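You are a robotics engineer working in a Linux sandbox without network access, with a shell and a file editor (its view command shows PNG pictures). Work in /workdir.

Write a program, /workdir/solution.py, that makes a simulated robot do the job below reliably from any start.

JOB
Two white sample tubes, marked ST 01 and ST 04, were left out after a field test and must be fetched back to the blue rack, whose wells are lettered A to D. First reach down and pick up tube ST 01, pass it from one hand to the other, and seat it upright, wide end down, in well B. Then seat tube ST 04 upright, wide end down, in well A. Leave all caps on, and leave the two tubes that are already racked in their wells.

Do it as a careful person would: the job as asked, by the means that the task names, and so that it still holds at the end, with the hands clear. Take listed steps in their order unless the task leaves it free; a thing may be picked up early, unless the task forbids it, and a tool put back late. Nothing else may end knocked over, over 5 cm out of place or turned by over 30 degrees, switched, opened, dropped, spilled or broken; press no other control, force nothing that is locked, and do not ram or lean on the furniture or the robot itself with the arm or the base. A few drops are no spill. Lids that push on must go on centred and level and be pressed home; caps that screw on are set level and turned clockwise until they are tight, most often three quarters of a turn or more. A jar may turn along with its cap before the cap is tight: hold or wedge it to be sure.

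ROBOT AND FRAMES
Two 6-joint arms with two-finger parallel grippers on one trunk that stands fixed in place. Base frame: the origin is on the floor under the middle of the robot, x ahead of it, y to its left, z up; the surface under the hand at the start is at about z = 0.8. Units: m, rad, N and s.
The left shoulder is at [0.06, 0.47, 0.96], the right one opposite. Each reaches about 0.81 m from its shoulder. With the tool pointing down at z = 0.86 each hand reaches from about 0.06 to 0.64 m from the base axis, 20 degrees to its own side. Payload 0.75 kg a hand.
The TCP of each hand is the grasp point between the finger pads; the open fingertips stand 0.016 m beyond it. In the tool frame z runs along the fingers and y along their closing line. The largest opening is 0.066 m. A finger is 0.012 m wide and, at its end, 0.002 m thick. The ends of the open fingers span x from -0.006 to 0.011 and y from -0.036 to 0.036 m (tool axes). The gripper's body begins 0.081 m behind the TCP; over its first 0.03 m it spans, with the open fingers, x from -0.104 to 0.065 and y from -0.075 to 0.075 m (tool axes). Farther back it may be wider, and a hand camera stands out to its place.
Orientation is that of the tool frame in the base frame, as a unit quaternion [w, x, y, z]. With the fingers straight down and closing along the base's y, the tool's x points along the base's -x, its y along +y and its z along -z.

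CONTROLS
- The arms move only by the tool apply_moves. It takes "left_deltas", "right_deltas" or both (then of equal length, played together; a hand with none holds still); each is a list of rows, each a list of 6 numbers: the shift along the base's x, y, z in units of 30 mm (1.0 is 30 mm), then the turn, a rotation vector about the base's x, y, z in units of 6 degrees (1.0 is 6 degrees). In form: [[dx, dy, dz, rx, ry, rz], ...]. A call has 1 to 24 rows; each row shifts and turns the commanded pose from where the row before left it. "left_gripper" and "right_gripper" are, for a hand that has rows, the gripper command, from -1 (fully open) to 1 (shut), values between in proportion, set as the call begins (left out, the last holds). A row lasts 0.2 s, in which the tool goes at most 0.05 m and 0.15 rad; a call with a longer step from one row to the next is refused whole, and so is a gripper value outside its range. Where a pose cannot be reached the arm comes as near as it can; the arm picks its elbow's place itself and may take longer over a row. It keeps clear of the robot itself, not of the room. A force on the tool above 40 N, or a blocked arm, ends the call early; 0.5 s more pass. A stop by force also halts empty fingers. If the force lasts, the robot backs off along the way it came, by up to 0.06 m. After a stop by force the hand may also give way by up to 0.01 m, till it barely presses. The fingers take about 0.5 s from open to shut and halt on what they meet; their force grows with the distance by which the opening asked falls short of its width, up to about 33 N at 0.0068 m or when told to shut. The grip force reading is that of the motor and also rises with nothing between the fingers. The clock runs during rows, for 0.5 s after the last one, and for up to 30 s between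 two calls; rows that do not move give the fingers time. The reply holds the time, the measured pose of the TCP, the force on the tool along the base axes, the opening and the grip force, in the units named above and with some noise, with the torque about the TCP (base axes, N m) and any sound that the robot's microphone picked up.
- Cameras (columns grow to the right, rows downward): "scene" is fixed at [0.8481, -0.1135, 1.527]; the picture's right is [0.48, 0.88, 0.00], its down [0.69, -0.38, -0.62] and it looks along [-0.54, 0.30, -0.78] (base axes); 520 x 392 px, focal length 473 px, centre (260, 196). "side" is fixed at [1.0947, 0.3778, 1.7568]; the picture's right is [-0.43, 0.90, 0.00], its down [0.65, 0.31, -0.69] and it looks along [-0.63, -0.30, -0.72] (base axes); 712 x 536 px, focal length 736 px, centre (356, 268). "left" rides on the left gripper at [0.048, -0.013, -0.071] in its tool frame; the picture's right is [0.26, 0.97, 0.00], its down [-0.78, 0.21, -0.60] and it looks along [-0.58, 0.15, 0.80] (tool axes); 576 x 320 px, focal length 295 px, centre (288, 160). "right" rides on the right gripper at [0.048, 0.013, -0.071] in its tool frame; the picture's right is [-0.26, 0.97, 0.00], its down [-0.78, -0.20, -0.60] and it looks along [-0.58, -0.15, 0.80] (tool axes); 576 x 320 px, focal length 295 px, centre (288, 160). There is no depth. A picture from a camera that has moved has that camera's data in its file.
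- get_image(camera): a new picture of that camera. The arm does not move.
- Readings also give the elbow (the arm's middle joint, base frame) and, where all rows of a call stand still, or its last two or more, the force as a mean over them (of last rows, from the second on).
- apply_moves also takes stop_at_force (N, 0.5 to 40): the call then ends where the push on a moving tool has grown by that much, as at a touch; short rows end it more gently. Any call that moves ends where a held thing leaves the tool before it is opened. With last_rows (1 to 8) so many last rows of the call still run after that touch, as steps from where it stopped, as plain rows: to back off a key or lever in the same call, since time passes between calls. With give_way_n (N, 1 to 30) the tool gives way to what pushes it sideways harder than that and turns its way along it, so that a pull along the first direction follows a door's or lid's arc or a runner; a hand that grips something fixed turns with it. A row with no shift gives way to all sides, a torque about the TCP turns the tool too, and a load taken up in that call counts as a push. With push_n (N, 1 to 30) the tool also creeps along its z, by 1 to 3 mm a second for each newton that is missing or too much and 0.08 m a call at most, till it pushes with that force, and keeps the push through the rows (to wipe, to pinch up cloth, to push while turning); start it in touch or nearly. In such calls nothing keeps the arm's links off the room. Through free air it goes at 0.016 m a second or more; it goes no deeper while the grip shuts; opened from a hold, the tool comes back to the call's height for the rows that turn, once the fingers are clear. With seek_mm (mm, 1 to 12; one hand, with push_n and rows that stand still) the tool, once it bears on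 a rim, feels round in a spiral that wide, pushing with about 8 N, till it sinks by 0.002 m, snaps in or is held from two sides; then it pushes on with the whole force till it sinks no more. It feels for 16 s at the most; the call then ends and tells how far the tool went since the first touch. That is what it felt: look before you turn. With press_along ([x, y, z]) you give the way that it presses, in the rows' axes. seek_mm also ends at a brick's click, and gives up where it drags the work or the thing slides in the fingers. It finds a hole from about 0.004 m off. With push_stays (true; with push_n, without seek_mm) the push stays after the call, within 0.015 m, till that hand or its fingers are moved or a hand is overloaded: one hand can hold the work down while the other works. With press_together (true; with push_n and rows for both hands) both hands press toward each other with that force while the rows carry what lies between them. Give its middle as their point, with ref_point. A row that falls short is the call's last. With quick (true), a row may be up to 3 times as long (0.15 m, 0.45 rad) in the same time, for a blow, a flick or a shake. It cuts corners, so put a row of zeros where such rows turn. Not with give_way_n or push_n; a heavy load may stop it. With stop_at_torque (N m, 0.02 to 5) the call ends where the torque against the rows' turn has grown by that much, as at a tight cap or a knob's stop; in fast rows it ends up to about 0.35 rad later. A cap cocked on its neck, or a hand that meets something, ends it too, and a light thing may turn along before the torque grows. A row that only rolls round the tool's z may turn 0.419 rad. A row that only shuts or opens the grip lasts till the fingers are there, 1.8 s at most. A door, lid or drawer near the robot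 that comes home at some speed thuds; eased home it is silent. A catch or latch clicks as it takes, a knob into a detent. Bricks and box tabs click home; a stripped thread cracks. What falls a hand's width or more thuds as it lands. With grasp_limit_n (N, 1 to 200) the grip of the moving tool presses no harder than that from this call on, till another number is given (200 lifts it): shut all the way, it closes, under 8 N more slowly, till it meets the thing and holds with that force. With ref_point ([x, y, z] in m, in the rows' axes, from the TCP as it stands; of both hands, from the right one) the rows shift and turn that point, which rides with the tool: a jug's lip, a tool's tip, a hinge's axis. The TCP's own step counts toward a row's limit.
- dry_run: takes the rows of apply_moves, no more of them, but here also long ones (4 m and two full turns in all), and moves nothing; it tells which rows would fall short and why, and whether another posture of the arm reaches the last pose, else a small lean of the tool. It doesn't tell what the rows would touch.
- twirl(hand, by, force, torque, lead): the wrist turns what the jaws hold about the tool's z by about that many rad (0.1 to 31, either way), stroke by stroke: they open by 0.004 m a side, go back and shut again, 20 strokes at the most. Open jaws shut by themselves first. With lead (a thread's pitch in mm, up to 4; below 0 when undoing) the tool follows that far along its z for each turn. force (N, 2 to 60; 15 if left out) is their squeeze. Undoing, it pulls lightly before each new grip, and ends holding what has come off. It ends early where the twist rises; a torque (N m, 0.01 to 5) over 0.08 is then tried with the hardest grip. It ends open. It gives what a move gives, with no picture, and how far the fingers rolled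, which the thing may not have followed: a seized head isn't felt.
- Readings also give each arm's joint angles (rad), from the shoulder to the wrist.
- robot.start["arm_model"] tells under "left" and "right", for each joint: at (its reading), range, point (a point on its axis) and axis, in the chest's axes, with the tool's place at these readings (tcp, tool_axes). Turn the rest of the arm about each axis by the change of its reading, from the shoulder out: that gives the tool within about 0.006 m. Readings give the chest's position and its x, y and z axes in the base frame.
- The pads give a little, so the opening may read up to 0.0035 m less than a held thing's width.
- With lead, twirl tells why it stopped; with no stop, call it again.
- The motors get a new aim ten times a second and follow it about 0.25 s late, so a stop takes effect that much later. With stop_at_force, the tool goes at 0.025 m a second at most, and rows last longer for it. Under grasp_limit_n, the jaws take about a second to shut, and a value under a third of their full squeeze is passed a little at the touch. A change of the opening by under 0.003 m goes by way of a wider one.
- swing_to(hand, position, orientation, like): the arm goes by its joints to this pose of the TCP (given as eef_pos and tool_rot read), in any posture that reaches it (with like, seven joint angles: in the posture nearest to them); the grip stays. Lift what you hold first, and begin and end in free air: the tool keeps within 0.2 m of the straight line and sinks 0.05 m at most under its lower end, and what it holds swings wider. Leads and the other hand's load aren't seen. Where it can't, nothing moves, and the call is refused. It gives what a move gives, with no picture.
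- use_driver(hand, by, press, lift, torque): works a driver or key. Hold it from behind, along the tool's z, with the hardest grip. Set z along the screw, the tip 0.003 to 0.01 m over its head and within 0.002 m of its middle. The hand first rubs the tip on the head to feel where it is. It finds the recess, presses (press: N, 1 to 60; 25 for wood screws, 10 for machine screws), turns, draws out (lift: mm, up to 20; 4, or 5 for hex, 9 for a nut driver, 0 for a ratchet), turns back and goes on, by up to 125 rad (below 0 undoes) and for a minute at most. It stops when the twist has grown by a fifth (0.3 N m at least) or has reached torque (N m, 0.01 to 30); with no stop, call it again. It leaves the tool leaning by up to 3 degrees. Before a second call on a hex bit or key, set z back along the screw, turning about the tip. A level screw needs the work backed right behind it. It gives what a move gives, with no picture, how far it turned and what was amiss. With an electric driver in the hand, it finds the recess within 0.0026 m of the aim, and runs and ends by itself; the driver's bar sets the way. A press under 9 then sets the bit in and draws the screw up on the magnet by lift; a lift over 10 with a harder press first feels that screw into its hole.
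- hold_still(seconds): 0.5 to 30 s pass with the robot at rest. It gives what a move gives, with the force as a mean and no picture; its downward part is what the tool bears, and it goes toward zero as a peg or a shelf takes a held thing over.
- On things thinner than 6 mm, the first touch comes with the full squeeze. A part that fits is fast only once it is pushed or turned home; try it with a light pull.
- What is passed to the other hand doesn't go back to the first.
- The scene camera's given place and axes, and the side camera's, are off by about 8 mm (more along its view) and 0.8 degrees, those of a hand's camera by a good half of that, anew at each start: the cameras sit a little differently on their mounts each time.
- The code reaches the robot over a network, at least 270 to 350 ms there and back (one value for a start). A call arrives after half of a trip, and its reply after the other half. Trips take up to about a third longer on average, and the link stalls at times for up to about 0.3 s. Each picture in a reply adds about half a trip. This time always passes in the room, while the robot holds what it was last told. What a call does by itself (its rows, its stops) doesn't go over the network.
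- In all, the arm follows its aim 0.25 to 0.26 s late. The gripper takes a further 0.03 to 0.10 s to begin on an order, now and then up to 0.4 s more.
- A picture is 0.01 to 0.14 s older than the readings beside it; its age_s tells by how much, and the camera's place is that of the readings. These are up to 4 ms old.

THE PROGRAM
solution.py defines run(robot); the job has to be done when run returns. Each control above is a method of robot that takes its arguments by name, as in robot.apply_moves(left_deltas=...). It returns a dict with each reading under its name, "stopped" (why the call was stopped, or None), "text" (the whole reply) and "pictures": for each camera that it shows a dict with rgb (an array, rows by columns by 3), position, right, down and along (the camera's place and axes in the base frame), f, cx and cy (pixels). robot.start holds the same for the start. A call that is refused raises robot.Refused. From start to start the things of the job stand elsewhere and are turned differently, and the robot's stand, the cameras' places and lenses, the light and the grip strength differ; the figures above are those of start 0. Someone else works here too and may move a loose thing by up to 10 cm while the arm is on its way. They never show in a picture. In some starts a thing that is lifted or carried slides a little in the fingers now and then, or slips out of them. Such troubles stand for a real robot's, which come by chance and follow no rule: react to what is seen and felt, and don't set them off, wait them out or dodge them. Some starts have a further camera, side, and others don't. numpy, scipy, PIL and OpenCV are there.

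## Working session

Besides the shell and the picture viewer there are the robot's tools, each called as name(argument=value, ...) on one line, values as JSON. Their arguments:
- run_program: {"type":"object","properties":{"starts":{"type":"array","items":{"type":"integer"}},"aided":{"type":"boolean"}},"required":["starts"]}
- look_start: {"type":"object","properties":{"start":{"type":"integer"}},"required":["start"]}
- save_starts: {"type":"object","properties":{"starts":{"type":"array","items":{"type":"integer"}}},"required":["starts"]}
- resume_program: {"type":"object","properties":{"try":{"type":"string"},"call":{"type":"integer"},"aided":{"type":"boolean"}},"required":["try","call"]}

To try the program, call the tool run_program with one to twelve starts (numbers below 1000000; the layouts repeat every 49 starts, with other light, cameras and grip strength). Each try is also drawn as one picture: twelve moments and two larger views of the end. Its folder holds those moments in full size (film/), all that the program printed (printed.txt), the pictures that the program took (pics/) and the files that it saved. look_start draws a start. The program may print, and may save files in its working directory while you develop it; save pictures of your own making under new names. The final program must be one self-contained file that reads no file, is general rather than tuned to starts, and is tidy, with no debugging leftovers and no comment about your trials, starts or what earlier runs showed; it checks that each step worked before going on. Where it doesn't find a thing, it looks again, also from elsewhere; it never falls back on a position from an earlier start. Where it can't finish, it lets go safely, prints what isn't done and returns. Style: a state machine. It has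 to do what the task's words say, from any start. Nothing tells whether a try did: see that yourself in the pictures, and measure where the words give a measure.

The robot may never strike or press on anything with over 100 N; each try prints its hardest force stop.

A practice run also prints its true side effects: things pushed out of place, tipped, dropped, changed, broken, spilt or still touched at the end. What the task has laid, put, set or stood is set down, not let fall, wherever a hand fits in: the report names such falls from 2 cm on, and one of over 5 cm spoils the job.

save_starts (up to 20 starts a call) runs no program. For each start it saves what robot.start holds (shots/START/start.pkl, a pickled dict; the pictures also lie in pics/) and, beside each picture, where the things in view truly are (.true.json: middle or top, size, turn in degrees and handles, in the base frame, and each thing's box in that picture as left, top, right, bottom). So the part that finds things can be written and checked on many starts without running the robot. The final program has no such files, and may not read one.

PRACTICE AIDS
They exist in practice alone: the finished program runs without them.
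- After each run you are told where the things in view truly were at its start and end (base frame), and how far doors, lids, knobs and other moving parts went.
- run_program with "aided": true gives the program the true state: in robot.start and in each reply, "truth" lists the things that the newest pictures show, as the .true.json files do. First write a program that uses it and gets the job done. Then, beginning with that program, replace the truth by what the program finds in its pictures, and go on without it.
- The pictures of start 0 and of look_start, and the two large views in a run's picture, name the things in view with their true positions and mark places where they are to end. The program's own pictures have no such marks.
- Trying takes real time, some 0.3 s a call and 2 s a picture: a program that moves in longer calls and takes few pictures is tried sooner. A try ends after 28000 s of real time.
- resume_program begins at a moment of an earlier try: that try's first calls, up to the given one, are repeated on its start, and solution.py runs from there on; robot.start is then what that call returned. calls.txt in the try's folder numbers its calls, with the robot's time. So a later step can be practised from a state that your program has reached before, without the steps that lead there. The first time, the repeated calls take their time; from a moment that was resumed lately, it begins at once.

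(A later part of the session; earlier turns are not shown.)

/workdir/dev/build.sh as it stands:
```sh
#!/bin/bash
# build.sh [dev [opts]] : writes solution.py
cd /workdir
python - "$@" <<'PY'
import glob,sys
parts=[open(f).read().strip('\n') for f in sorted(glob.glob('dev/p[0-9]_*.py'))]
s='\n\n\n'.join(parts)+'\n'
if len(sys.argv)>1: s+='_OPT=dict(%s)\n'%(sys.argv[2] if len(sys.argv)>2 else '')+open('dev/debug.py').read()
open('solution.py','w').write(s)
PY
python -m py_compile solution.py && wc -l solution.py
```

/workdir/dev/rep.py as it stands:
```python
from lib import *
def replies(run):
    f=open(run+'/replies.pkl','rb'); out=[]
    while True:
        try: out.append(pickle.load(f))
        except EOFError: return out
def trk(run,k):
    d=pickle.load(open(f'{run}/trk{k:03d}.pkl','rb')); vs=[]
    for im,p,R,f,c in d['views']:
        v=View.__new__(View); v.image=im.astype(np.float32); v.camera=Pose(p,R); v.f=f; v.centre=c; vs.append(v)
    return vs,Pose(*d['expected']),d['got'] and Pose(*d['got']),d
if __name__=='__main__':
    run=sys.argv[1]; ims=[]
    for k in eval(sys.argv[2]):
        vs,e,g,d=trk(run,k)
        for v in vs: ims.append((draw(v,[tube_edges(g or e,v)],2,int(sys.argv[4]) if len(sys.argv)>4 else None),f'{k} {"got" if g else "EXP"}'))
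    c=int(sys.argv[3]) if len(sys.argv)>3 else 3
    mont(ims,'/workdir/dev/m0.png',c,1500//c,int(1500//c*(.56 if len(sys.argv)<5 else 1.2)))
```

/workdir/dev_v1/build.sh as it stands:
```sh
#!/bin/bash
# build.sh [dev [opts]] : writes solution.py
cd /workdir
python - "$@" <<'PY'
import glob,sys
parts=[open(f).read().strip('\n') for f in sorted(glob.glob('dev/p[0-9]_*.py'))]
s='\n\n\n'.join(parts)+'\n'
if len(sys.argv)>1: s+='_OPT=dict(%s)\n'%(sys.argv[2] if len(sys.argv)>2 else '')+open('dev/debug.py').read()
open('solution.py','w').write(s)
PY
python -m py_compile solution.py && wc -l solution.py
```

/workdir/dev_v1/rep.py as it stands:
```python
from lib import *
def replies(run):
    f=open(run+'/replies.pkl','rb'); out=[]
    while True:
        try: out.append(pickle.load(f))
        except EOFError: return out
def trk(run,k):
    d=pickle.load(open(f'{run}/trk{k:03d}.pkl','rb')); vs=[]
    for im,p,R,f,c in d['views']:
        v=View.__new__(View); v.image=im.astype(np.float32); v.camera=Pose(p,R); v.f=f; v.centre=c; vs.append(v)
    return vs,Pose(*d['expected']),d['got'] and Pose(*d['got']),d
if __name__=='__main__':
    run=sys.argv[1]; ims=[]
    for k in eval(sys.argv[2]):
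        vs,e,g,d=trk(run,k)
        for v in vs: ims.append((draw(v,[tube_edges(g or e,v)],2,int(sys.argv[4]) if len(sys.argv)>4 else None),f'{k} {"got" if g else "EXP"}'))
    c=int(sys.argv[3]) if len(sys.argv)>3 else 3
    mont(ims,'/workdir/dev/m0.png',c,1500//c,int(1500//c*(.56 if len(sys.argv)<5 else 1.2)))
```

```bash
cd /workdir; cat dev/p6_job.py; cat dev/debug.py
```

```text
# ---------------------------------------------------------------------- the job

ORDERS = {"ST 01": "B", "ST 04": "A"}
TO_BE_PASSED = "ST 01"
PITCHES = (8, 15, 22, 29, 36)
GIVING_GRIPS = side_grips({0.155: 0, 0.097: 1}, PITCHES[:4])
TAKING_GRIPS = side_grips({0.097: 0, 0.089: 0.4, 0.155: 0}, PITCHES[:4])
SEATING_GRIPS = side_grips({0.125: 0, 0.105: 0.2, 0.145: 0.2}, PITCHES)
LYING_GRIPS = side_grips({0.125: 0, 0.105: 0.2, 0.145: 0.2}, (0, 10, 20, 30), depth=-0.007)
DETOUR_COST = 25  # of standing a tube on the table to grasp it anew
TRIES_PER_HOLD, MOST_FRESH_STARTS = 4, 20


class State(enum.Enum):
    SURVEY = "find the rack and the tubes"
    IDENTIFY = "read the labels"
    REARRANGE = "stand a tube where its label can be seen"
    CHOOSE = "choose the next tube and the hand for it"
    REACH = "reach for the tube"
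    GRASP = "grasp the tube"
    LIFT = "lift the tube"
    PRESENT = "hold the tube out to the other hand"
    LET_GO = "leave the tube to the other hand"
    HOVER = "bring the tube over its well"
    OBSERVE = "bring the free hand's camera to the well"
    ALIGN = "line the tube up with its well"
    LOWER = "lower the tube into its well"
    RELEASE = "release the tube"
    PUT_DOWN = "stand the tube on the table"
    DRAW_BACK = "draw the hands back for a fresh start"
    FINISH = "take the hands clear"
    GIVE_UP = "let go safely"
    DONE = "done"


class Job:
    """The state machine: each state is a method that returns the next state."""

    def __init__(self, robot):
        self.world = World(robot)
        self.failures = Setback, robot.Refused
        self.tube = self.hand = None  # the tube whose turn it is, and the hand that is to grasp it
        self.grips = []               # the grips that it may use, with their costs
        self.stance = None            # the tool pose that it is bound for
        self.after_lift = None        # the state that is due while the tube is held
        self.fresh_starts = 0
        self.tries_left = 0           # with the present hold on the tube

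    def run(self):
        state = State.SURVEY
        while state is not State.DONE:
            try:
                state = getattr(self, state.name.lower())()
            except self.failures as failure:
                print(f"Could not {state.value}: {failure}")
                for hand in self.world.hands:
                    hand.shun(hand.joints)
                state = State.DRAW_BACK
        for line in self.left_undone() or ["Both tubes are seated in their wells."]:
            print(line)

    def waiting(self):
        """The tubes that are still to be seated, in their order."""
        return [tube for name in ORDERS for tube in self.world.tubes if tube.name == name and not self.is_seated(tube)]

    def left_undone(self):
        tubes = self.world.tubes
        lines = [f"Not done: {name} is not seated in well {letter}." for name, letter in ORDERS.items()
                 if not any(tube.name == name and self.is_seated(tube) for tube in tubes)]
        if not any(tube.name == TO_BE_PASSED and tube.receiver for tube in tubes):
            lines.append(f"Not done: {TO_BE_PASSED} has not been passed from hand to hand.")
        return lines + [f"Not done: the {hand.name} hand found no safe place to put its tube down."
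                        for hand in self.world.hands if hand.load]

    @property
    def well(self):
        return well_pose(self.world.rack, ORDERS[self.tube.name])

    @property
    def over_well(self):
        """Where the tube first hovers, from its well: above it, and aside from its neighbours."""
        offsets = [(self.well.p - tube.pose.p) * [1, 1, 0] for tube in self.world.resting(self.tube)]
        return 0.075 * UP + 0.012 * sum(unit(offset) for offset in offsets if length(offset) < 0.1)

    def seating_stance(self, hand, grip):
        return best_stance(hand, self.well, grip, self.world.things(self.tube), NARROW_OPENING, self.over_well,
                           self.world.eyes_on(self.well))

    def is_seated(self, tube):
        return (tube.set_down and not tube.lost and self.world.well_holding(tube.pose) == ORDERS[tube.name]
                and tube.pose.p[2] < TABLE_Z + WELL_FLOOR + 0.007 and tube.pose.axis[2] > np.cos(4 * DEG))

    # Taking stock.

    def survey(self):
        self.world.survey()
        return State.CHOOSE if self.world.tubes[0].name else State.IDENTIFY

    def identify(self):
        world, self.after_lift = self.world, State.PUT_DOWN
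        for view in itertools.chain(world.fixed_views(), map(world.glance, world.hands)):
            world.read_labels(view)
        for attempt, tube in zip(range(12), itertools.cycle(sorted(world.tubes, key=lambda tube: tube.middle[0]))):
            if not (world.name_tubes() or tube.holder):
                hands = sorted(world.hands, key=lambda hand: length(hand.shoulder - tube.middle))
                hand = hands[int(attempt % 6 in (2, 3) and length(hands[1].shoulder - tube.middle) < 0.8)]
                if not world.inspect(hand, tube, tube.label_prospects):
                    world.park(hand.other)
        return State.CHOOSE if world.name_tubes(lead=0.4) else State.REARRANGE

    def rearrange(self):
        self.world.forget_names()
        if self.tube and self.tube.holder:
            return State.PUT_DOWN
        self.plan(min(self.world.tubes, key=lambda tube: self.plan(tube, State.PUT_DOWN)), State.PUT_DOWN)
        return State.REACH

    def seatable(self, hand, grips):
        """These grips, with what it costs this hand to seat the tube in each added."""
        return [(grip, cost + self.seating_stance(hand, grip)[0]) for grip, cost in grips]

    def taking_grips(self, taker, giver_grip):
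        return self.seatable(taker, [(grip, cost) for grip, cost in TAKING_GRIPS
                                     if abs(grip.p[2] - giver_grip.p[2]) > 0.045])

    def ways(self, hand):
        """What this hand could do with the tube: the state that would follow the lift, and the grips for that."""
        tube = self.tube
        if tube.name and tube.pose.axis[2] > 0.97:
            if tube.receiver is hand or not (tube.receiver or tube.name == TO_BE_PASSED):
                yield State.HOVER, self.seatable(hand, SEATING_GRIPS)
            if tube.receiver is not hand:
                yield State.PRESENT, [(grip, cost + 4 + min(more for _, more in self.taking_grips(hand.other, grip)))
                                      for grip, cost in GIVING_GRIPS]
        surcharge = DETOUR_COST + 3 * (tube.receiver is hand.other)
        yield State.PUT_DOWN, ([(grip, cost + surcharge) for grip, cost in SEATING_GRIPS]
                               + [(grip, cost + surcharge + 1) for grip, cost in LYING_GRIPS])

    def plan(self, tube, only=None):
        """Makes it this tube's turn and settles on the cheapest way to go on with it; gives the cost."""
        self.tube = tube
        cost, self.hand, self.after_lift, self.grips = min(
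            ((float(best_grasp(hand, tube.pose, grips, self.world.things(tube))[0]), hand, state, grips)
             for hand in self.world.hands for state, grips in self.ways(hand) if only in (None, state)),
            key=lambda plan: plan[0])
        return cost

    def must_make_room(self, first, second):
        """Whether the second tube hinders the first so much that it is safer to stand it aside."""
        hindered = self.plan(first)
        second.lost = True
        gain = hindered - self.plan(first)
        second.lost = False
        return gain > self.plan(second, State.PUT_DOWN) - DETOUR_COST + 2.5 + self.fresh_starts / 4

    def choose(self):
        waiting = self.waiting()
        if self.tube and self.tube.holder:
            self.tries_left -= 1
            return self.after_lift if self.tries_left > 0 else State.PUT_DOWN
        if not waiting:
            return State.FINISH
        if not (len(waiting) > 1 and self.must_make_room(*waiting) or np.isfinite(self.plan(waiting[0]))):
            raise Setback(f"{waiting[0].name} is out of reach")
        return State.REACH

    # Grasping, from the table or from the other hand.

    def reach(self):
        world, hand, tube = self.world, self.hand, self.tube
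        if not (tube.holder or world.park(hand.other)) and world.park(hand):
            world.park(hand.other)
        _, self.stance, opening = best_grasp(hand, tube.pose, self.grips, world.obstacles(hand, tube))
        if not self.stance:
            raise Setback("there is no room for the hand")
        ready = self.stance.shifted(STAND_OFF * backward(self.stance, tube.pose))
        if not tube.holder:
            overhead = np.r_[ready.p[:2], TABLE_Z + 0.3]
            world.inspect(hand, tube, lambda eyes: -12 * length(eyes - overhead))
        hand.open(opening)
        world.bring(hand, ready)
        return State.GRASP

    def grasp(self):
        world, hand, tube = self.world, self.hand, self.tube
        back, sighted = backward(self.stance, tube.pose), False
        if not tube.holder:
            world.watch()
        for gap, shift, tilt in ((0.042, 0.012, 3 * DEG), (0, 0.005, 1.5 * DEG), (0, 0.003, DEG)):
            if world.sight(world.hand_view(hand), tube, shift if sighted else 0.012, tilt):
                sighted = True
            elif gap or sighted:
                world.watch()
            else:
                raise Setback("the hand's camera does not show the tube")
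            hand.glide(self.stance.shifted(gap * back), tube.pose.axis, across=0.004 if gap else 0.002)
        if not hand.close():
            raise Setback("the fingers have missed the tube")
        hand.load, self.tries_left = hand.tool.inverse() @ tube.pose, TRIES_PER_HOLD
        giver, tube.holder, tube.set_down = tube.holder, hand, False
        if giver:
            giver.load, tube.receiver, self.after_lift = None, hand, State.HOVER
        return State.LET_GO if giver else State.LIFT

    def lift(self):
        self.hand.glide(self.hand.tool.shifted(0.05 * UP))
        self.world.check_grip(self.tube)
        return self.after_lift

    def present(self):
        world, giver = self.world, self.tube.holder
        self.hand, self.grips = giver.other, self.taking_grips(giver.other, giver.load.inverse())
        grip, cost = min(self.grips, key=lambda option: option[1], default=(None, np.inf))
        tool = np.isfinite(cost) and meeting_place(giver, grip, world.things(), world.taken_places())
        if not tool:
            return State.PUT_DOWN
        world.park(self.hand)
        world.bring(giver, tool)
        world.check_grip(self.tube)
        return State.REACH

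    def let_go(self):
        giver = self.hand.other
        giver.open()
        giver.glide(giver.tool.shifted(STAND_OFF * backward(giver.tool, self.tube.pose)))
        self.world.check_grip(self.tube)
        return State.HOVER

    # Seating.

    def hover(self):
        world, hand = self.world, self.tube.holder
        cost, self.stance = self.seating_stance(hand, hand.load.inverse())
        if not np.isfinite(cost):
            return State.PUT_DOWN
        halts = self.stance.shifted(0.21 * UP + np.outer([0.03, 0.06, 0.09, 0.12], backward(self.stance, self.well)))
        if world.go(hand, halts[np.argsort(hand.overstretch(halts), kind="stable")]):
            world.check_grip(self.tube)
            self.stance = self.seating_stance(hand, hand.load.inverse())[1]
        world.bring(hand, self.stance.shifted(self.over_well))
        return State.OBSERVE

    def observe(self):
        world, hand, well = self.world, self.tube.holder, self.well
        fixed_sight = [*world.eyes_on(well), well.at(1)][0] - well.p

        def appeal(eyes):
            sights = eyes - well.at(WELL_DEPTH)
            return (2 * ramp(angle_between(sights, fixed_sight), 60 * DEG) - 14 * length(sights)
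                    - 3 * np.abs(unit(sights)[:, 2] - 0.65))

        needed = well.point(np.vstack([0.03 * SIDES[::9] + WELL_DEPTH * UP, 0.018 * SIDES[::9] + 0.11 * UP]))
        points = np.vstack([needed, well.at(np.array([0.05, 0.14, 0.17])),
                            world.rack.point([(x, y, 0.015) for x in (-0.035, 0.035) for y in (0, 0.11)])])
        ahead = hand.spheres(hand.solve(self.stance.shifted(np.outer([0, STAND_OFF], backward(self.stance, well)))))
        for least in (50, 40, 30, 19):
            if not world.look_at(hand.other, points, appeal, self.tube, ahead.reshape(-1, 4)):
                break
            view = world.hand_view(hand.other)
            if world.tie_to_rack(view, view.camera.p, 0.012, 2.5 * DEG) >= least and view.look(needed)[1].all():
                break
            hand.other.shun(hand.other.joints)
        return State.ALIGN

    def measure(self, shift, tilt):
        """Notes where the held tube is seen; gives its pose in its well's frame."""
        hand = self.tube.holder
        seen = self.world.measure_at_rack(self.tube, hand.other, shift, tilt)
        hand.note_load(seen)
        return self.well.inverse() @ seen

    def steer(self, height, **options):
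        """Moves the tube upright onto its well's axis, its foot so high above the floor. Tells whether it got down."""
        hand, goal = self.tube.holder, self.well.shifted(height * UP)
        hand.glide(lining_up(hand.held, goal) @ hand.tool, **options)
        return hand.held.p[2] < goal.p[2] + 0.004

    def align(self):
        self.measure(0.012, 3 * DEG)
        self.steer(WELL_DEPTH + 0.022)
        self.measure(0.006, 1.5 * DEG)
        for attempt in range(6):
            self.steer(WELL_DEPTH + 0.007, across=0.0008, along=0.003)
            seen = self.measure(0.004, 1.5 * DEG)
            if length(seen.p[:2]) < 0.0013 + 0.0002 * attempt and angle_between(seen.axis, UP) < 2 * DEG:
                return State.LOWER
        raise Setback("the tube does not come to rest over the well")

    def lower(self):
        for height in (WELL_DEPTH + 0.001, WELL_DEPTH - 0.005, WELL_DEPTH - 0.011):
            if not self.steer(height, pace=0.003, across=0.0015, along=0.003, deeper=WELL_DEPTH):
                break
        seen = self.measure(0.004, 1.5 * DEG)
        if seen.p[2] > WELL_DEPTH - 0.004 or length(seen.p[:2]) > 0.006:
            raise Setback("the tube has not gone into the well")
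        for _ in range(3):
            self.steer(0.001, pace=0.004, across=0.003, along=0.003, deeper=0.003, attempts=3)
            if self.measure(0.004, 1.5 * DEG).p[2] < 0.005:
                return State.RELEASE
        raise Setback("the tube does not reach the well's floor")

    def leave(self):
        """Opens the hand a little and draws it back from the tube, which stays where it is."""
        tube, hand = self.tube, self.tube.holder
        hand.relax()
        tube.resting, tube.holder, tube.unclear_to, centred = tube.pose, None, [], hand.tool
        hand.open(NARROW_OPENING)
        hand.glide(centred.shifted(0.008 * UP), across=0.003)
        hand.glide(centred.shifted(0.012 * UP + STAND_OFF * backward(centred, Pose())))
        hand.open()

    def release(self):
        tube, observer = self.tube, self.tube.holder.other
        tube.set_down = True
        self.leave()
        tube.resting = self.world.measure_at_rack(tube, observer, 0.004, 2 * DEG)
        if not self.is_seated(tube):
            tube.set_down = False
            raise Setback("the tube is not seated")
        return State.CHOOSE

    # Starting afresh, and ending.

    def put_down(self):
        world, hand = self.world, self.tube.holder
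        y = 0 if self.tube in self.waiting()[:1] else world.rack.point([0, 0.35, 0])[1]
        tool = standing_place(hand, world.things(), world.taken_places(), y)
        if not tool:
            raise Setback("there is no room on the table")
        world.bring(hand, tool.shifted(0.06 * UP))
        world.check_grip(self.tube)
        hand.glide(lining_up(hand.held, Pose((*hand.held.p[:2], TABLE_Z + 0.025))) @ hand.tool)
        hand.touch_down()
        self.leave()
        return State.DRAW_BACK

    def draw_back(self):
        for hand in sorted(self.world.hands, key=lambda hand: bool(hand.load)):
            hand.doubt = FLAW_DOUBT
            with contextlib.suppress(*self.failures):
                self.world.withdraw(hand)
                if not hand.load:
                    hand.open()
        self.fresh_starts += 1
        return State.SURVEY if self.fresh_starts < MOST_FRESH_STARTS else State.GIVE_UP

    def finish(self):
        for hand in self.world.hands * 2:
            self.world.park(hand)
        self.world.watch()
        return State.DONE

    def give_up(self):
        self.world.unsure = False
        for _ in range(3):
            with contextlib.suppress(*self.failures):
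                if any(hand.load for hand in self.world.hands):
                    self.put_down()
            self.draw_back()
        return State.DONE


def run(robot):
    Job(robot).run()


# ---- dev hooks (not part of the final program)
import pickle as _pk, time as _time, traceback as _tb
_LOG=open('log.txt','w'); _S=dict(truth=None,t=0,n=0,pics=0,job=None,k=0,truths=[],state='')
def _log(*a): print('%6.1f #%d'%(_S['t'],_S['n']),*a,file=_LOG,flush=True)
def _mm(v): return np.round(np.asarray(v)*1000,1).tolist()
def _dg(v): return np.round(np.asarray(v)/DEG,1).tolist()
class _Proxy:
    def __init__(s,r):
        s.r=r; s.start=dict(r.start); s.Refused=r.Refused; _S['truth']=r.start.get('truth'); s.rec=open('replies.pkl','wb')
        if _OPT.get('noside'): s.start['pictures']={k:v for k,v in s.start['pictures'].items() if k!='side'}
        _pk.dump(s.start,s.rec)
    def __getattr__(s,name):
        def call(**kw):
            try: r=getattr(s.r,name)(**kw)
            except s.r.Refused as e: _log('REFUSED',name,e,_dg(kw.get('like',0))); raise
            _S['n']+=1; _S['t']=r.get('t',_S['t']); _pk.dump((name,kw,r if name=='get_image' else {k:v for k,v in r.items() if k!='pictures'}),s.rec); s.rec.flush()
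            if name=='get_image':
                _S['pics']+=1
                if r.get('truth'):
                    _S['truth']=r['truth']
                    if kw['camera'] in ('scene','side'):
                        now=[(t['centre'],t.get('tilt')) for t in r['truth'] if t['name'] in('sample tube','blue tube rack')]
                        new=[x for x in now if all(length(np.subtract(x[0],y))>.004 for y in _S['truths'])]
                        _S['truths']+=[x[0] for x in new]
                        if new: _log('  truth new',new)
            for l in r.get('text','').split('\n'):
                if 'out of reach' in l or 'sound' in l or 'heard' in l: _log('TEXT',l)
            if r.get('stopped'): _log('STOPPED',r['stopped'])
            if 'sound' in r and r['sound']: _log('SOUND',r['sound'])
            return r
        return call
def _true_tubes():
    return [t for t in (_S['truth'] or []) if t['name']=='sample tube']
def _wrap(cls,name,after):
    f=getattr(cls,name)
    def g(self,*a,**k):
        T=_time.process_time(); r=f(self,*a,**k); after(self,r,_time.process_time()-T,*a,**k); return r
    setattr(cls,name,g)
_DROPS=list(_OPT.get('drop',[]))
for _st in State:
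    if _st is not State.DONE:
        def _mk(name):
            f=getattr(Job,name)
            def g(self):
                _log('==',name.upper(),self.hand and self.hand.name,self.tube and self.tube.name)
                try:
                    if _DROPS and self.tube and self.tube.holder and _DROPS[0] in (name,name+self.tube.name[-1]):
                        _DROPS.pop(0); h=self.tube.holder; _log('TEST DROP')
                        if _OPT.get('slide'):
                            h.robot.apply_moves(**{h.name+'_deltas':[[0]*6]*5,h.name+'_gripper':-1.0})
                        else:
                            b=backward(h.tool,Pose())*.03/.03; s=np.cross(b,UP)*np.random.default_rng(_S['n']).choice([-.4,.4])
                            h.robot.apply_moves(**{h.name+'_deltas':[[*(b+s),0,0,0]]*3+[[0,0,1,0,0,0]]*6+[[0]*6]*5+[[*(-b-s),0,0,0]]*3,h.name+'_gripper':-1.0})
                            r=h.robot.apply_moves(**{h.name+'_deltas':[[0]*6]*5,h.name+'_gripper':1.0}); h.update(r); h.aim=h.joints; h.aim_known=False; h.take_reply(r)
                        h.robot.apply_moves(**{h.name+'_deltas':[[0]*6]*5,h.name+'_gripper':1.0})
                    return f(self)
                except Setback as e: _log('!! SETBACK',e); raise
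            setattr(Job,name,g)
        _mk(_st.name.lower())
_tt=track_tube
def track_tube(views,expected,shift,tilt):
    f=_tt(views,expected,shift,tilt); _S['k']+=1
    _pk.dump(dict(views=[(v.image.astype(np.uint8),v.camera.p,v.camera.R,v.f,v.centre) for v in views],expected=(expected.p,expected.R),shift=shift,tilt=tilt,got=f and (f.pose.p,f.pose.R),truth=_S['truth']),open('trk%03d.pkl'%_S['k'],'wb'))
    _log('  track',_S['k'],''.join(v.hand.name[0] if v.hand else 'F' for v in views),f and ('like %.2f %d/%d'%(f.likeness,f.found,f.in_sight),_mm(f.pose.at(.125)-expected.at(.125)),_dg(f.pose.axis-expected.axis)))
    return f
_rl=read_label
def read_label(v,p):
    r=_rl(v,p); _log('  label',np.round(p.p,2),r); return r
def _after_measure(self,r,T,tube,*a):
    well=well_pose(self.rack,ORDERS[tube.name])
    s=well.inverse()@r; tr=''; W=[t for t in _S['truth'] or [] if t['name']=='rack well '+ORDERS[tube.name]]
    if W and _true_tubes():
        w=np.array(W[0]['top']); t=min(_true_tubes(),key=lambda t:length(np.array(t['centre'])-w-s.at(.095))); tr=('TRUE c',_mm(np.array(t['centre'])-w-.095*UP),'tilt',t['tilt'],'ft',t['foot_top_z'])
    _log('  measure foot',_mm(s.p),'c',_mm(s.at(.095)-.095*UP),'tilt',_dg(s.axis[:2]),*tr)
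_wrap(World,'measure_at_rack',_after_measure)
_fr=fit_rack
def fit_rack(v,rack,*a):
    r=_fr(v,rack,*a); np.size(a[1])>1 and a[1][0]>.01 or _log('  rack',v.hand.name if v.hand else 'F',r and (r.found,r.in_sight,_mm(r.pose.p-rack.p))); return r
_wrap(World,'survey',lambda s,r,T,*a: _log('  stock',np.round(s.rack.p,3),[(t.name,np.round(t.pose.p,3).tolist(),np.round(t.pose.axis,2).tolist()) for t in s.tubes],[(t['centre'],t['tilt']) for t in _true_tubes() if t['centre'][2]<.9]))
_wrap(World,'stays',lambda s,r,T,v,t: r or _log('  stays',r,t.name,np.round(t.pose.p,3),'cam',np.round(v.camera.p,2)))
_wrap(Hand,'correct',lambda s,r,T,*a: _log('  error',s.name,_mm(s.tool.p-s.read.p),_dg(turn_vector(s.tool.R@s.read.R.T)),'misfit',_mm(s.misfit.p)))
_wrap(Hand,'route',lambda s,r,T,g,o: _log('  route',s.name,None if r is None else len(r),'cpu %.1f'%T,'q',_dg(g),'p',np.round(s.tool_at(g).p,3)))
_wrap(Hand,'travel',lambda s,r,T,c: _log('  arrived',s.name,'miss',_mm(s.tool_at(c).p-s.tool.p),'dq',_dg(c-s.joints)))
_wrap(Hand,'glide',lambda s,r,T,g,*a,**k: _log('  glided',s.name,'lead',_dg(s.aim-s.joints),'miss',_mm(g.p-s.tool.p),_dg(s.tool.step_to(g)[3:])))
_wrap(Hand,'close',lambda s,r,T: _log('  closed',s.name,s.opening))
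def _grip(h):
    g=squared(h.load.inverse()); return 'h %.1f off %s pitch %.1f roll %.1f'%(g.p[2]*1000,_mm(g.p[:2]),np.arcsin(-g.R[2,2])/DEG,np.arcsin(g.R[2,1])/DEG)
_wrap(World,'check_grip',lambda s,r,T,t: _log('  grip',t.holder.name,_grip(t.holder),t.holder.opening))
if _OPT.get('blind'):
    _sta=standing_tubes
    def standing_tubes(v):
        r=_sta(v) if v.hand or _S.get('found') else []
        v.hand and _log('  standing',v.hand.name,[(np.round(f.pose.p[:2],3).tolist(),round(f.merit,2)) for f in r]); return r
    _fal=fallen_tubes
    def fallen_tubes(v):
        r=_fal(v) if v.hand or _S.get('found') or _OPT['blind']>1 else []
        v.hand and _log('  fallen',v.hand.name,[(np.round(f.pose.p,3).tolist(),np.round(f.pose.axis,2).tolist(),round(f.merit,2)) for f in r]); return r
    _wrap(World,'survey',lambda s,r,T: _S.update(found=1))
if _OPT.get('move'):
    _MV={'ST 01':1,'ST 04':1}; _br=World.bring
    def _bring(self,hand,tool):
        j=_S['job']; t=j.tube
        if not hand.load and not t.holder and _MV.pop(t.name,0):
            g=np.random.default_rng(int(abs(t.pose.p[0])*1e5))
            for _ in range(50):
                a=g.uniform(0,7); d=g.uniform(.02,.1)*np.array([np.cos(a),np.sin(a),0]); q=hand.solve(Pose(tool.p[None]+d,tool.R))
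                if np.isfinite(q).all() and hand.clearance(q,self.obstacles(hand,t))[0]>.03: break
            _log('TEST MOVE',np.round(-d,3)); t.resting=t.resting.shifted(d); j.stance=j.stance.shifted(d); tool=tool.shifted(d)
            if _OPT['move']>1:
                w=self.watch; self.watch=lambda:None
                try:
                    if hand.clearance(q,placed(t.pose.shifted(-d),TUBE_SPHERES))[0]>.03: return _br(self,hand,tool)
                finally: self.watch=w
        return _br(self,hand,tool)
    World.bring=_bring
if _OPT.get('swap'):
    _nt=World.name_tubes
    def _name(self,**k):
        r=_nt(self,**k)
        if r and not _S.get('swapped'):
            _S['swapped']=1; a,b=self.tubes; a.name,b.name=b.name,a.name; _log('TEST SWAP')
        return r
    World.name_tubes=_name
if _OPT.get('swap',0)>1:
    _nl=World.note_label
    def _note(self,view,tube,seen):
        if _S.get('swapped')==1 and not tube.set_down: return
        if _S.get('swapped')==1:
            _S['swapped']=2; self.forget_names(); raise Setback('TEST the tube is marked otherwise')
        _nl(self,view,tube,seen)
    World.note_label=_note
if _OPT.get('nolabel'):
    _rl2=read_label
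    def read_label(v,p):
        r=_rl2(v,p)
        return r if _S['job'].fresh_starts else r and (None,0)
def run(robot):
    T=_time.time(); p=_Proxy(robot)
    try: _S['job']=Job(p); _S['job'].run()
    except Exception: _log(_tb.format_exc()); print(_tb.format_exc()[-600:])
    _log('END real %.0f cpu %.0f pics %d'%(_time.time()-T,_time.process_time(),_S['pics']))
```

```bash
cd /workdir; dev/build.sh dev "noside=1"; ls runs | tail -5; cat dev/dig.py; df -h /workdir | tail -1
```

```text
2170 solution.py
024_start594485
024_start761626
024_start874322
024_start952034
024_start970169
import sys,re,glob,ast,numpy as np
for run in sorted(glob.glob('/workdir/runs/'+sys.argv[1]+'*')):
    L=open(run+'/log.txt').read().split('\n'); st=''; out=[]; errs=[]; al=[]; grips=[]; nw=0; first=None; ent=[]
    for i,l in enumerate(L):
        m=re.search(r'== (\w+)',l)
        if m:
            st=m[1]
            if st=='ALIGN': al.append(0)
        n=l.split()[1] if len(l.split())>1 else ''
        if 'track' in l and l.endswith('None'): out.append(f'{st[:4]}:trk{l.split()[3]}{l.split()[4]}')
        if ' rack ' in l and l.endswith('None') and ' F ' not in l: out.append(f'{st[:4]}:rack{n}')
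        if 'stays False' in l and 'None' not in l[:45]: out.append(f'{st[:4]}:moved{n}')
        if any(k in l for k in('SETBACK','STOPPED','REFUSED','TEXT','SOUND','Error','TEST')): out.append(st[:4]+':'+l.strip()[5:90])
        if 'truth new' in l:
            new=ast.literal_eval(l.split('truth new')[1].strip())
            for c,t in new:
                if c[2]<.9 and t: out.append(f'{st[:4]}:TILT{n}{c}{t}')
        if 'measure' in l:
            if st=='ALIGN': al[-1]+=1
            m=re.search(r'foot (\[.*?\]) c (\[.*?\]).*TRUE c (\[.*?\])',l)
            if m:
                errs.append(np.linalg.norm(np.subtract(eval(m[2]),eval(m[3]))[:2]))
        if 'closed' in l: grips.append(l.split()[-1][3:])
        if 'END' in l: end=l.split()[0]+'s'+l.split('END')[1]
    print(run[-11:],end,'align',al,'err max %.1f'%max(errs or [0]),'grips',*grips,'|',*out)
/dev/vda        252G   15G   68G  18% /
```

run_program(starts=[933128,105716,972870,21634,753902,416933,884885], aided=true)

```text
start 933128: the program ran to its end; ended at 372 s after 250 calls; force stops 0; side effects: none; picture: runs/025_start933128/film.png
truly, at the start (base frame, m): sample tube middle [0.572, 0.225, 0.895], turned 4.0 degrees; rack well B top [0.534, -0.032, 0.808], turned -90.0 degrees; sample tube middle [0.423, 0.138, 0.895], turned 34.0 degrees; rack well A top [0.534, 0.034, 0.808], turned -90.0 degrees; tube cap middle [0.534, -0.098, 0.995], turned -80.0 degrees; tube cap middle [0.423, 0.138, 0.986], turned 34.0 degrees; tube cap middle [0.534, -0.164, 0.995], turned -105.0 degrees; tube cap middle [0.572, 0.225, 0.986], turned 4.0 degrees; sample tube middle [0.534, -0.098, 0.903], turned -80.0 degrees; sample tube middle [0.534, -0.164, 0.903], turned -105.0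 degrees; blue tube rack middle [0.53, -0.065, 0.819], turned -90.0 degrees; crust crumb middle [0.519, 0.287, 0.804], turned -37.0 degrees; crust crumb middle [0.554, 0.371, 0.804], turned 0.0 degrees; crust crumb middle [0.557, 0.415, 0.804], turned -38.0 degrees; crust crumb middle [0.564, 0.262, 0.803], turned 82.0 degrees; crust crumb middle [0.584, 0.298, 0.804], turned 28.0 degrees
truly, at the end (base frame, m): sample tube middle [0.534, -0.032, 0.903], turned -167.0 degrees; rack well B top [0.534, -0.032, 0.808], turned -90.0 degrees; sample tube middle [0.531, 0.034, 0.903], turned -16.0 degrees; rack well A top [0.534, 0.034, 0.808], turned -90.0 degrees; tube cap middle [0.534, -0.164, 0.995], turned -105.0 degrees; tube cap middle [0.534, -0.098, 0.995], turned -80.0 degrees; crust crumb middle [0.519, 0.287, 0.804], turned -37.0 degrees; crust crumb middle [0.554, 0.371, 0.804], turned 0.0 degrees; crust crumb middle [0.557, 0.415, 0.804], turned -38.0 degrees; sample tube middle [0.534, -0.164, 0.903], turned -105.0 degrees; grey rock core middle [0.545, -0.501, 0.809], turned -90.0 degrees; brown rock core middle [0.545, -0.541, 0.809], turned -90.0 degrees; white core tray middle [0.545, -0.54, 0.806], turned -90.0 degrees; crust crumb middle [0.564, 0.262, 0.803], turned 82.0 degrees; crust crumb middle [0.584, 0.298, 0.804], turned 28.0 degrees; tube cap middle [0.531, 0.034, 0.995], turned -16.0 degrees
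truly, parts that move: tester lid turns from 0 (shut) to 100 (open) degrees: -0 at the start, -0 to -0 on the way, -0 at the end
Both tubes are seated in their wells.

start 105716: the program ran to its end; ended at 272 s after 177 calls; force stops 0; side effects: none; picture: runs/025_start105716/film.png
truly, at the start (base frame, m): sample tube middle [0.5, 0.312, 0.895], turned -42.0 degrees; rack well B top [0.534, -0.032, 0.808], turned -90.0 degrees; sample tube middle [0.321, 0.19, 0.895], turned -76.0 degrees; rack well A top [0.534, 0.034, 0.808], turned -90.0 degrees; tube cap middle [0.5, 0.312, 0.986], turned -42.0 degrees; tube cap middle [0.321, 0.19, 0.986], turned -76.0 degrees; tube cap middle [0.534, -0.098, 0.995], turned -80.0 degrees; tube cap middle [0.534, -0.164, 0.995], turned -105.0 degrees; sample tube middle [0.534, -0.098, 0.903], turned -80.0 degrees; sample tube middle [0.534, -0.164, 0.903], turned -105.0 degrees; blue tube rack middle [0.53, -0.065, 0.819], turned -90.0 degrees; crust crumb middle [0.519, 0.287, 0.804], turned -37.0 degrees; crust crumb middle [0.505, 0.259, 0.804], turned -71.0 degrees; crust crumb middle [0.554, 0.371, 0.804], turned 0.0 degrees; crust crumb middle [0.557, 0.415, 0.804], turned -38.0 degrees; crust crumb middle [0.555, 0.247, 0.803], turned 88.0 degrees
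truly, at the end (base frame, m): sample tube middle [0.536, -0.032, 0.903], turned 169.0 degrees; rack well B top [0.534, -0.032, 0.808], turned -90.0 degrees; sample tube middle [0.534, 0.033, 0.903], turned -2.0 degrees; rack well A top [0.534, 0.034, 0.808], turned -90.0 degrees; tube cap middle [0.534, -0.164, 0.995], turned -105.0 degrees; tube cap middle [0.534, -0.098, 0.995], turned -80.0 degrees; sample tube middle [0.534, -0.164, 0.903], turned -105.0 degrees; crust crumb middle [0.519, 0.287, 0.804], turned -37.0 degrees; crust crumb middle [0.505, 0.259, 0.804], turned -71.0 degrees; grey rock core middle [0.545, -0.501, 0.809], turned -90.0 degrees; brown rock core middle [0.545, -0.541, 0.809], turned -90.0 degrees; white core tray middle [0.545, -0.54, 0.806], turned -90.0 degrees; tube cap middle [0.536, -0.032, 0.995], turned 169.0 degrees; crust crumb middle [0.584, 0.298, 0.804], turned 28.0 degrees; crust crumb middle [0.555, 0.247, 0.803], turned 88.0 degrees; sample tube middle [0.534, -0.098, 0.903], turned -80.0 degrees
truly, parts that move: tester power switch turns from 0 (shut) to 18 (open) degrees: -0 at the start, -0 to -0 on the way, -0 at the end
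Both tubes are seated in their wells.

start 972870: the program ran to its end; ended at 279 s after 177 calls; force stops 0; side effects: none; picture: runs/025_start972870/film.png
truly, at the start (base frame, m): sample tube middle [0.502, 0.311, 0.895], turned 154.0 degrees; rack well B top [0.534, -0.032, 0.808], turned -90.0 degrees; sample tube middle [0.335, 0.112, 0.895], turned -67.0 degrees; rack well A top [0.534, 0.034, 0.808], turned -90.0 degrees; tube cap middle [0.335, 0.112, 0.986], turned -67.0 degrees; tube cap middle [0.534, -0.098, 0.995], turned -80.0 degrees; tube cap middle [0.534, -0.164, 0.995], turned -105.0 degrees; sample tube middle [0.534, -0.098, 0.903], turned -80.0 degrees; sample tube middle [0.534, -0.164, 0.903], turned -105.0 degrees; blue tube rack middle [0.53, -0.065, 0.819], turned -90.0 degrees; gravel stone middle [0.487, 0.826, 0.805], turned 44.0 degrees; gravel stone middle [0.497, 0.839, 0.803], turned -33.0 degrees; pebble middle [0.496, 0.863, 0.804], turned -47.0 degrees; gravel stone middle [0.493, 0.889, 0.805], turned -20.0 degrees; gravel stone middle [0.486, 0.916, 0.804], turned 48.0 degrees; crust crumb middle [0.519, 0.756, 0.803], turned -22.0 degrees
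truly, at the end (base frame, m): sample tube middle [0.534, -0.032, 0.903], turned 5.0 degrees; rack well B top [0.534, -0.032, 0.808], turned -90.0 degrees; sample tube middle [0.533, 0.032, 0.903], turned -131.0 degrees; rack well A top [0.534, 0.034, 0.808], turned -90.0 degrees; tube cap middle [0.534, -0.164, 0.995], turned -105.0 degrees; tube cap middle [0.534, -0.098, 0.995], turned -80.0 degrees; crust crumb middle [0.519, 0.287, 0.804], turned -37.0 degrees; sample tube middle [0.534, -0.164, 0.903], turned -105.0 degrees; grey rock core middle [0.545, -0.501, 0.809], turned -90.0 degrees; brown rock core middle [0.545, -0.541, 0.809], turned -90.0 degrees; white core tray middle [0.545, -0.54, 0.806], turned -90.0 degrees; crust crumb middle [0.584, 0.298, 0.804], turned 28.0 degrees; cream rock core middle [0.545, -0.581, 0.809], turned -90.0 degrees; tube cap middle [0.534, -0.032, 0.995], turned 5.0 degrees; tube cap middle [0.533, 0.032, 0.995], turned -131.0 degrees; sample tube middle [0.534, -0.098, 0.903], turned -80.0 degrees
truly, parts that move: tester power switch turns from 0 (shut) to 18 (open) degrees: -0 at the start, -0 to -0 on the way, -0 at the end; green test button slides from 0 (shut) to 4 (open) mm: -0 at the start, -0 to -0 on the way, -0 at the end
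Both tubes are seated in their wells.

start 21634: the program ran to its end; ended at 367 s after 230 calls; force stops 0; side effects: none; picture: runs/025_start21634/film.png
truly, at the start (base frame, m): sample tube middle [0.565, 0.272, 0.895], turned 66.0 degrees; rack well B top [0.584, -0.082, 0.808], turned -90.0 degrees; sample tube middle [0.447, 0.171, 0.895], turned 89.0 degrees; rack well A top [0.584, -0.016, 0.808], turned -90.0 degrees; tube cap middle [0.447, 0.171, 0.986], turned 89.0 degrees; tube cap middle [0.584, -0.148, 0.995], turned -80.0 degrees; tube cap middle [0.565, 0.272, 0.986], turned 66.0 degrees; tube cap middle [0.584, -0.214, 0.995], turned -105.0 degrees; sample tube middle [0.584, -0.148, 0.903], turned -80.0 degrees; sample tube middle [0.584, -0.214, 0.903], turned -105.0 degrees; blue tube rack middle [0.58, -0.115, 0.819], turned -90.0 degrees; crust crumb middle [0.555, 0.209, 0.804], turned -71.0 degrees; crust crumb middle [0.569, 0.237, 0.804], turned -37.0 degrees; crust crumb middle [0.604, 0.321, 0.804], turned 0.0 degrees; crust crumb middle [0.614, 0.212, 0.803], turned 82.0 degrees; crust crumb middle [0.607, 0.365, 0.804], turned -38.0 degrees
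truly, at the end (base frame, m): sample tube middle [0.585, -0.081, 0.903], turned -103.0 degrees; rack well B top [0.584, -0.082, 0.808], turned -90.0 degrees; sample tube middle [0.585, -0.015, 0.903], turned 82.0 degrees; rack well A top [0.584, -0.016, 0.808], turned -90.0 degrees; tube cap middle [0.584, -0.214, 0.995], turned -105.0 degrees; tube cap middle [0.584, -0.148, 0.995], turned -80.0 degrees; sample tube middle [0.584, -0.214, 0.903], turned -105.0 degrees; tube cap middle [0.585, -0.081, 0.995], turned -103.0 degrees; sample tube middle [0.584, -0.148, 0.903], turned -80.0 degrees; crust crumb middle [0.607, 0.365, 0.804], turned -38.0 degrees; crust crumb middle [0.604, 0.321, 0.804], turned 0.0 degrees; crust crumb middle [0.569, 0.237, 0.804], turned -37.0 degrees; crust crumb middle [0.555, 0.209, 0.804], turned -71.0 degrees; grey rock core middle [0.595, -0.551, 0.809], turned -90.0 degrees; brown rock core middle [0.595, -0.591, 0.809], turned -90.0 degrees
Both tubes are seated in their wells.

start 753902: the program ran to its end; ended at 310 s after 203 calls; force stops 0; side effects: none; picture: runs/025_start753902/film.png
truly, at the start (base frame, m): sample tube middle [0.602, 0.168, 0.895], turned -46.0 degrees; rack well B top [0.584, -0.082, 0.808], turned -90.0 degrees; sample tube middle [0.385, 0.051, 0.895], turned -43.0 degrees; rack well A top [0.584, -0.016, 0.808], turned -90.0 degrees; tube cap middle [0.385, 0.051, 0.986], turned -43.0 degrees; tube cap middle [0.584, -0.148, 0.995], turned -80.0 degrees; tube cap middle [0.584, -0.214, 0.995], turned -105.0 degrees; sample tube middle [0.584, -0.148, 0.903], turned -80.0 degrees; sample tube middle [0.584, -0.214, 0.903], turned -105.0 degrees; blue tube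 rack middle [0.58, -0.115, 0.819], turned -90.0 degrees; gravel stone middle [0.537, 0.776, 0.805], turned 44.0 degrees; gravel stone middle [0.547, 0.79, 0.803], turned -33.0 degrees; pebble middle [0.546, 0.813, 0.804], turned -47.0 degrees; gravel stone middle [0.543, 0.839, 0.805], turned -20.0 degrees; gravel stone middle [0.536, 0.866, 0.804], turned 48.0 degrees; pebble middle [0.567, 0.793, 0.804], turned -64.0 degrees
truly, at the end (base frame, m): sample tube middle [0.583, -0.082, 0.903], turned 161.0 degrees; rack well B top [0.584, -0.082, 0.808], turned -90.0 degrees; sample tube middle [0.583, -0.016, 0.903], turned -52.0 degrees; rack well A top [0.584, -0.016, 0.808], turned -90.0 degrees; tube cap middle [0.584, -0.214, 0.995], turned -105.0 degrees; tube cap middle [0.584, -0.148, 0.995], turned -80.0 degrees; sample tube middle [0.584, -0.214, 0.903], turned -105.0 degrees; tube cap middle [0.583, -0.082, 0.995], turned 161.0 degrees; crust crumb middle [0.607, 0.365, 0.804], turned -38.0 degrees; sample tube middle [0.584, -0.148, 0.903], turned -80.0 degrees; crust crumb middle [0.604, 0.321, 0.804], turned 0.0 degrees; crust crumb middle [0.569, 0.237, 0.804], turned -37.0 degrees; crust crumb middle [0.555, 0.209, 0.804], turned -71.0 degrees; crust crumb middle [0.623, 0.441, 0.803], turned -72.0 degrees; grey rock core middle [0.595, -0.551, 0.809], turned -90.0 degrees; crust crumb middle [0.616, 0.543, 0.804], turned -83.0 degrees
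truly, parts that move: tester lid turns from 0 (shut) to 100 (open) degrees: -0 at the start, -0 to -0 on the way, -0 at the end
Both tubes are seated in their wells.

start 416933: the program ran to its end; ended at 300 s after 201 calls; force stops 0; side effects: none; picture: runs/025_start416933/film.png
truly, at the start (base frame, m): sample tube middle [0.607, 0.241, 0.895], turned -85.0 degrees; rack well B top [0.534, -0.032, 0.808], turned -90.0 degrees; sample tube middle [0.421, 0.092, 0.895], turned -86.0 degrees; rack well A top [0.534, 0.034, 0.808], turned -90.0 degrees; tube cap middle [0.421, 0.092, 0.986], turned -86.0 degrees; tube cap middle [0.534, -0.098, 0.995], turned -80.0 degrees; tube cap middle [0.534, -0.164, 0.995], turned -105.0 degrees; sample tube middle [0.534, -0.098, 0.903], turned -80.0 degrees; sample tube middle [0.534, -0.164, 0.903], turned -105.0 degrees; blue tube rack middle [0.53, -0.065, 0.819], turned -90.0 degrees; gravel stone middle [0.487, 0.826, 0.805], turned 44.0 degrees; gravel stone middle [0.497, 0.839, 0.803], turned -33.0 degrees; tube cap middle [0.607, 0.241, 0.986], turned -85.0 degrees; pebble middle [0.496, 0.863, 0.804], turned -47.0 degrees; gravel stone middle [0.493, 0.889, 0.805], turned -20.0 degrees; pebble middle [0.517, 0.843, 0.804], turned -64.0 degrees
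truly, at the end (base frame, m): sample tube middle [0.533, -0.033, 0.903], turned 113.0 degrees; rack well B top [0.534, -0.032, 0.808], turned -90.0 degrees; sample tube middle [0.534, 0.033, 0.903], turned -123.0 degrees; rack well A top [0.534, 0.034, 0.808], turned -90.0 degrees; tube cap middle [0.534, -0.164, 0.995], turned -105.0 degrees; tube cap middle [0.534, -0.098, 0.995], turned -80.0 degrees; crust crumb middle [0.519, 0.287, 0.804], turned -37.0 degrees; crust crumb middle [0.554, 0.371, 0.804], turned 0.0 degrees; sample tube middle [0.534, -0.164, 0.903], turned -105.0 degrees; crust crumb middle [0.557, 0.415, 0.804], turned -38.0 degrees; grey rock core middle [0.545, -0.501, 0.809], turned -90.0 degrees; brown rock core middle [0.545, -0.541, 0.809], turned -90.0 degrees; white core tray middle [0.545, -0.54, 0.806], turned -90.0 degrees; crust crumb middle [0.584, 0.298, 0.804], turned 28.0 degrees; tube cap middle [0.534, 0.033, 0.995], turned -123.0 degrees; cream rock core middle [0.545, -0.581, 0.809], turned -90.0 degrees
truly, parts that move: tester power switch turns from 0 (shut) to 18 (open) degrees: -0 at the start, -0 to -0 on the way, -0 at the end
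Both tubes are seated in their wells.

start 884885: the program ran to its end; ended at 294 s after 197 calls; force stops 0; side effects: none; picture: runs/025_start884885/film.png
truly, at the start (base frame, m): sample tube middle [0.568, 0.171, 0.895], turned 50.0 degrees; rack well B top [0.534, -0.082, 0.808], turned -90.0 degrees; sample tube middle [0.362, 0.036, 0.895], turned -65.0 degrees; rack well A top [0.534, -0.016, 0.808], turned -90.0 degrees; tube cap middle [0.362, 0.036, 0.986], turned -65.0 degrees; tube cap middle [0.534, -0.148, 0.995], turned -80.0 degrees; tube cap middle [0.534, -0.214, 0.995], turned -105.0 degrees; sample tube middle [0.534, -0.148, 0.903], turned -80.0 degrees; sample tube middle [0.534, -0.214, 0.903], turned -105.0 degrees; gravel stone middle [0.487, 0.776, 0.805], turned 44.0 degrees; gravel stone middle [0.497, 0.789, 0.803], turned -33.0 degrees; pebble middle [0.496, 0.813, 0.804], turned -47.0 degrees; blue tube rack middle [0.53, -0.115, 0.819], turned -90.0 degrees; gravel stone middle [0.493, 0.839, 0.805], turned -20.0 degrees; gravel stone middle [0.486, 0.866, 0.804], turned 48.0 degrees; pebble middle [0.517, 0.793, 0.804], turned -64.0 degrees
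truly, at the end (base frame, m): sample tube middle [0.534, -0.081, 0.903], turned -103.0 degrees; rack well B top [0.534, -0.082, 0.808], turned -90.0 degrees; sample tube middle [0.532, -0.015, 0.903], turned -97.0 degrees; rack well A top [0.534, -0.016, 0.808], turned -90.0 degrees; tube cap middle [0.534, -0.214, 0.995], turned -105.0 degrees; tube cap middle [0.534, -0.148, 0.995], turned -80.0 degrees; sample tube middle [0.534, -0.214, 0.903], turned -105.0 degrees; tube cap middle [0.534, -0.081, 0.995], turned -103.0 degrees; sample tube middle [0.534, -0.148, 0.903], turned -80.0 degrees; crust crumb middle [0.557, 0.365, 0.804], turned -38.0 degrees; crust crumb middle [0.519, 0.237, 0.804], turned -37.0 degrees; crust crumb middle [0.573, 0.44, 0.803], turned -72.0 degrees; grey rock core middle [0.545, -0.551, 0.809], turned -90.0 degrees; crust crumb middle [0.566, 0.543, 0.804], turned -83.0 degrees; crust crumb middle [0.584, 0.248, 0.804], turned 28.0 degrees; brown rock core middle [0.545, -0.591, 0.809], turned -90.0 degrees
truly, parts that move: tester lid turns from 0 (shut) to 100 (open) degrees: -0 at the start, -0 to -0 on the way, -0 at the end
Both tubes are seated in their wells.
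```

```bash
cd /workdir; python dev/dig.py 025; cat dev/t41.py | head -40
```

```text
start105716 271.2s real 616 cpu 31 pics 74 align [4, 3] err max 2.2 grips 136 153 153 |
_start21634 366.0s real 763 cpu 35 pics 94 align [3, 3] err max 1.6 grips 142 166 142 | IDEN:trk3l
start416933 298.9s real 691 cpu 32 pics 81 align [4, 3] err max 1.7 grips 132 158 143 |
start753902 309.2s real 683 cpu 33 pics 86 align [3, 3] err max 1.8 grips 133 161 137 | HOVE: #159 REFUSED swing_to it found no way there; nothing moved [35.6, 24.1, 0.0, 79.6, 5
start884885 292.9s real 648 cpu 35 pics 84 align [3, 3] err max 1.9 grips 137 155 146 |
start933128 371.7s real 813 cpu 37 pics 94 align [4, 4] err max 2.5 grips 136 171 145 |
start972870 277.9s real 609 cpu 30 pics 73 align [3, 3] err max 2.1 grips 146 154 147 | ALIG:trk28rF
from rep import *
import re,collections
D=collections.defaultdict(list)
for run in sorted(glob.glob('/workdir/runs/01[3-9]_*')+glob.glob('/workdir/runs/02[1-9]_*')):
    if not os.path.exists(run+'/replies.pkl'): continue
    R=replies(run); marks=[(int(m.group(1)),m.group(2)) for m in re.finditer(r'#(\d+) == (\w+)',open(run+'/log.txt').read())]
    mx={}
    for n,(nm,k,r) in enumerate(R[1:],1):
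        st=[s for c,s in marks if c<n][-1]
        for h in ('left','right'):
            if nm=='apply_moves' and h+'_deltas' in k or k.get('hand')==h:
                mx[st]=max(mx.get(st,(0,0)),(round(float(length(np.array(r[h+'_ft_force'])))),round(r[h+'_joint angles'][3]/DEG)))
    for s in mx: D[s].append(mx[s])
for s in D: print(s,sorted(D[s])[::-1][:9])
```

```bash
cd /workdir; rm -f runs/02[1-4]_*/trk*.pkl; dev/build.sh dev "drop=['hover']"
```

```text
2170 solution.py
```

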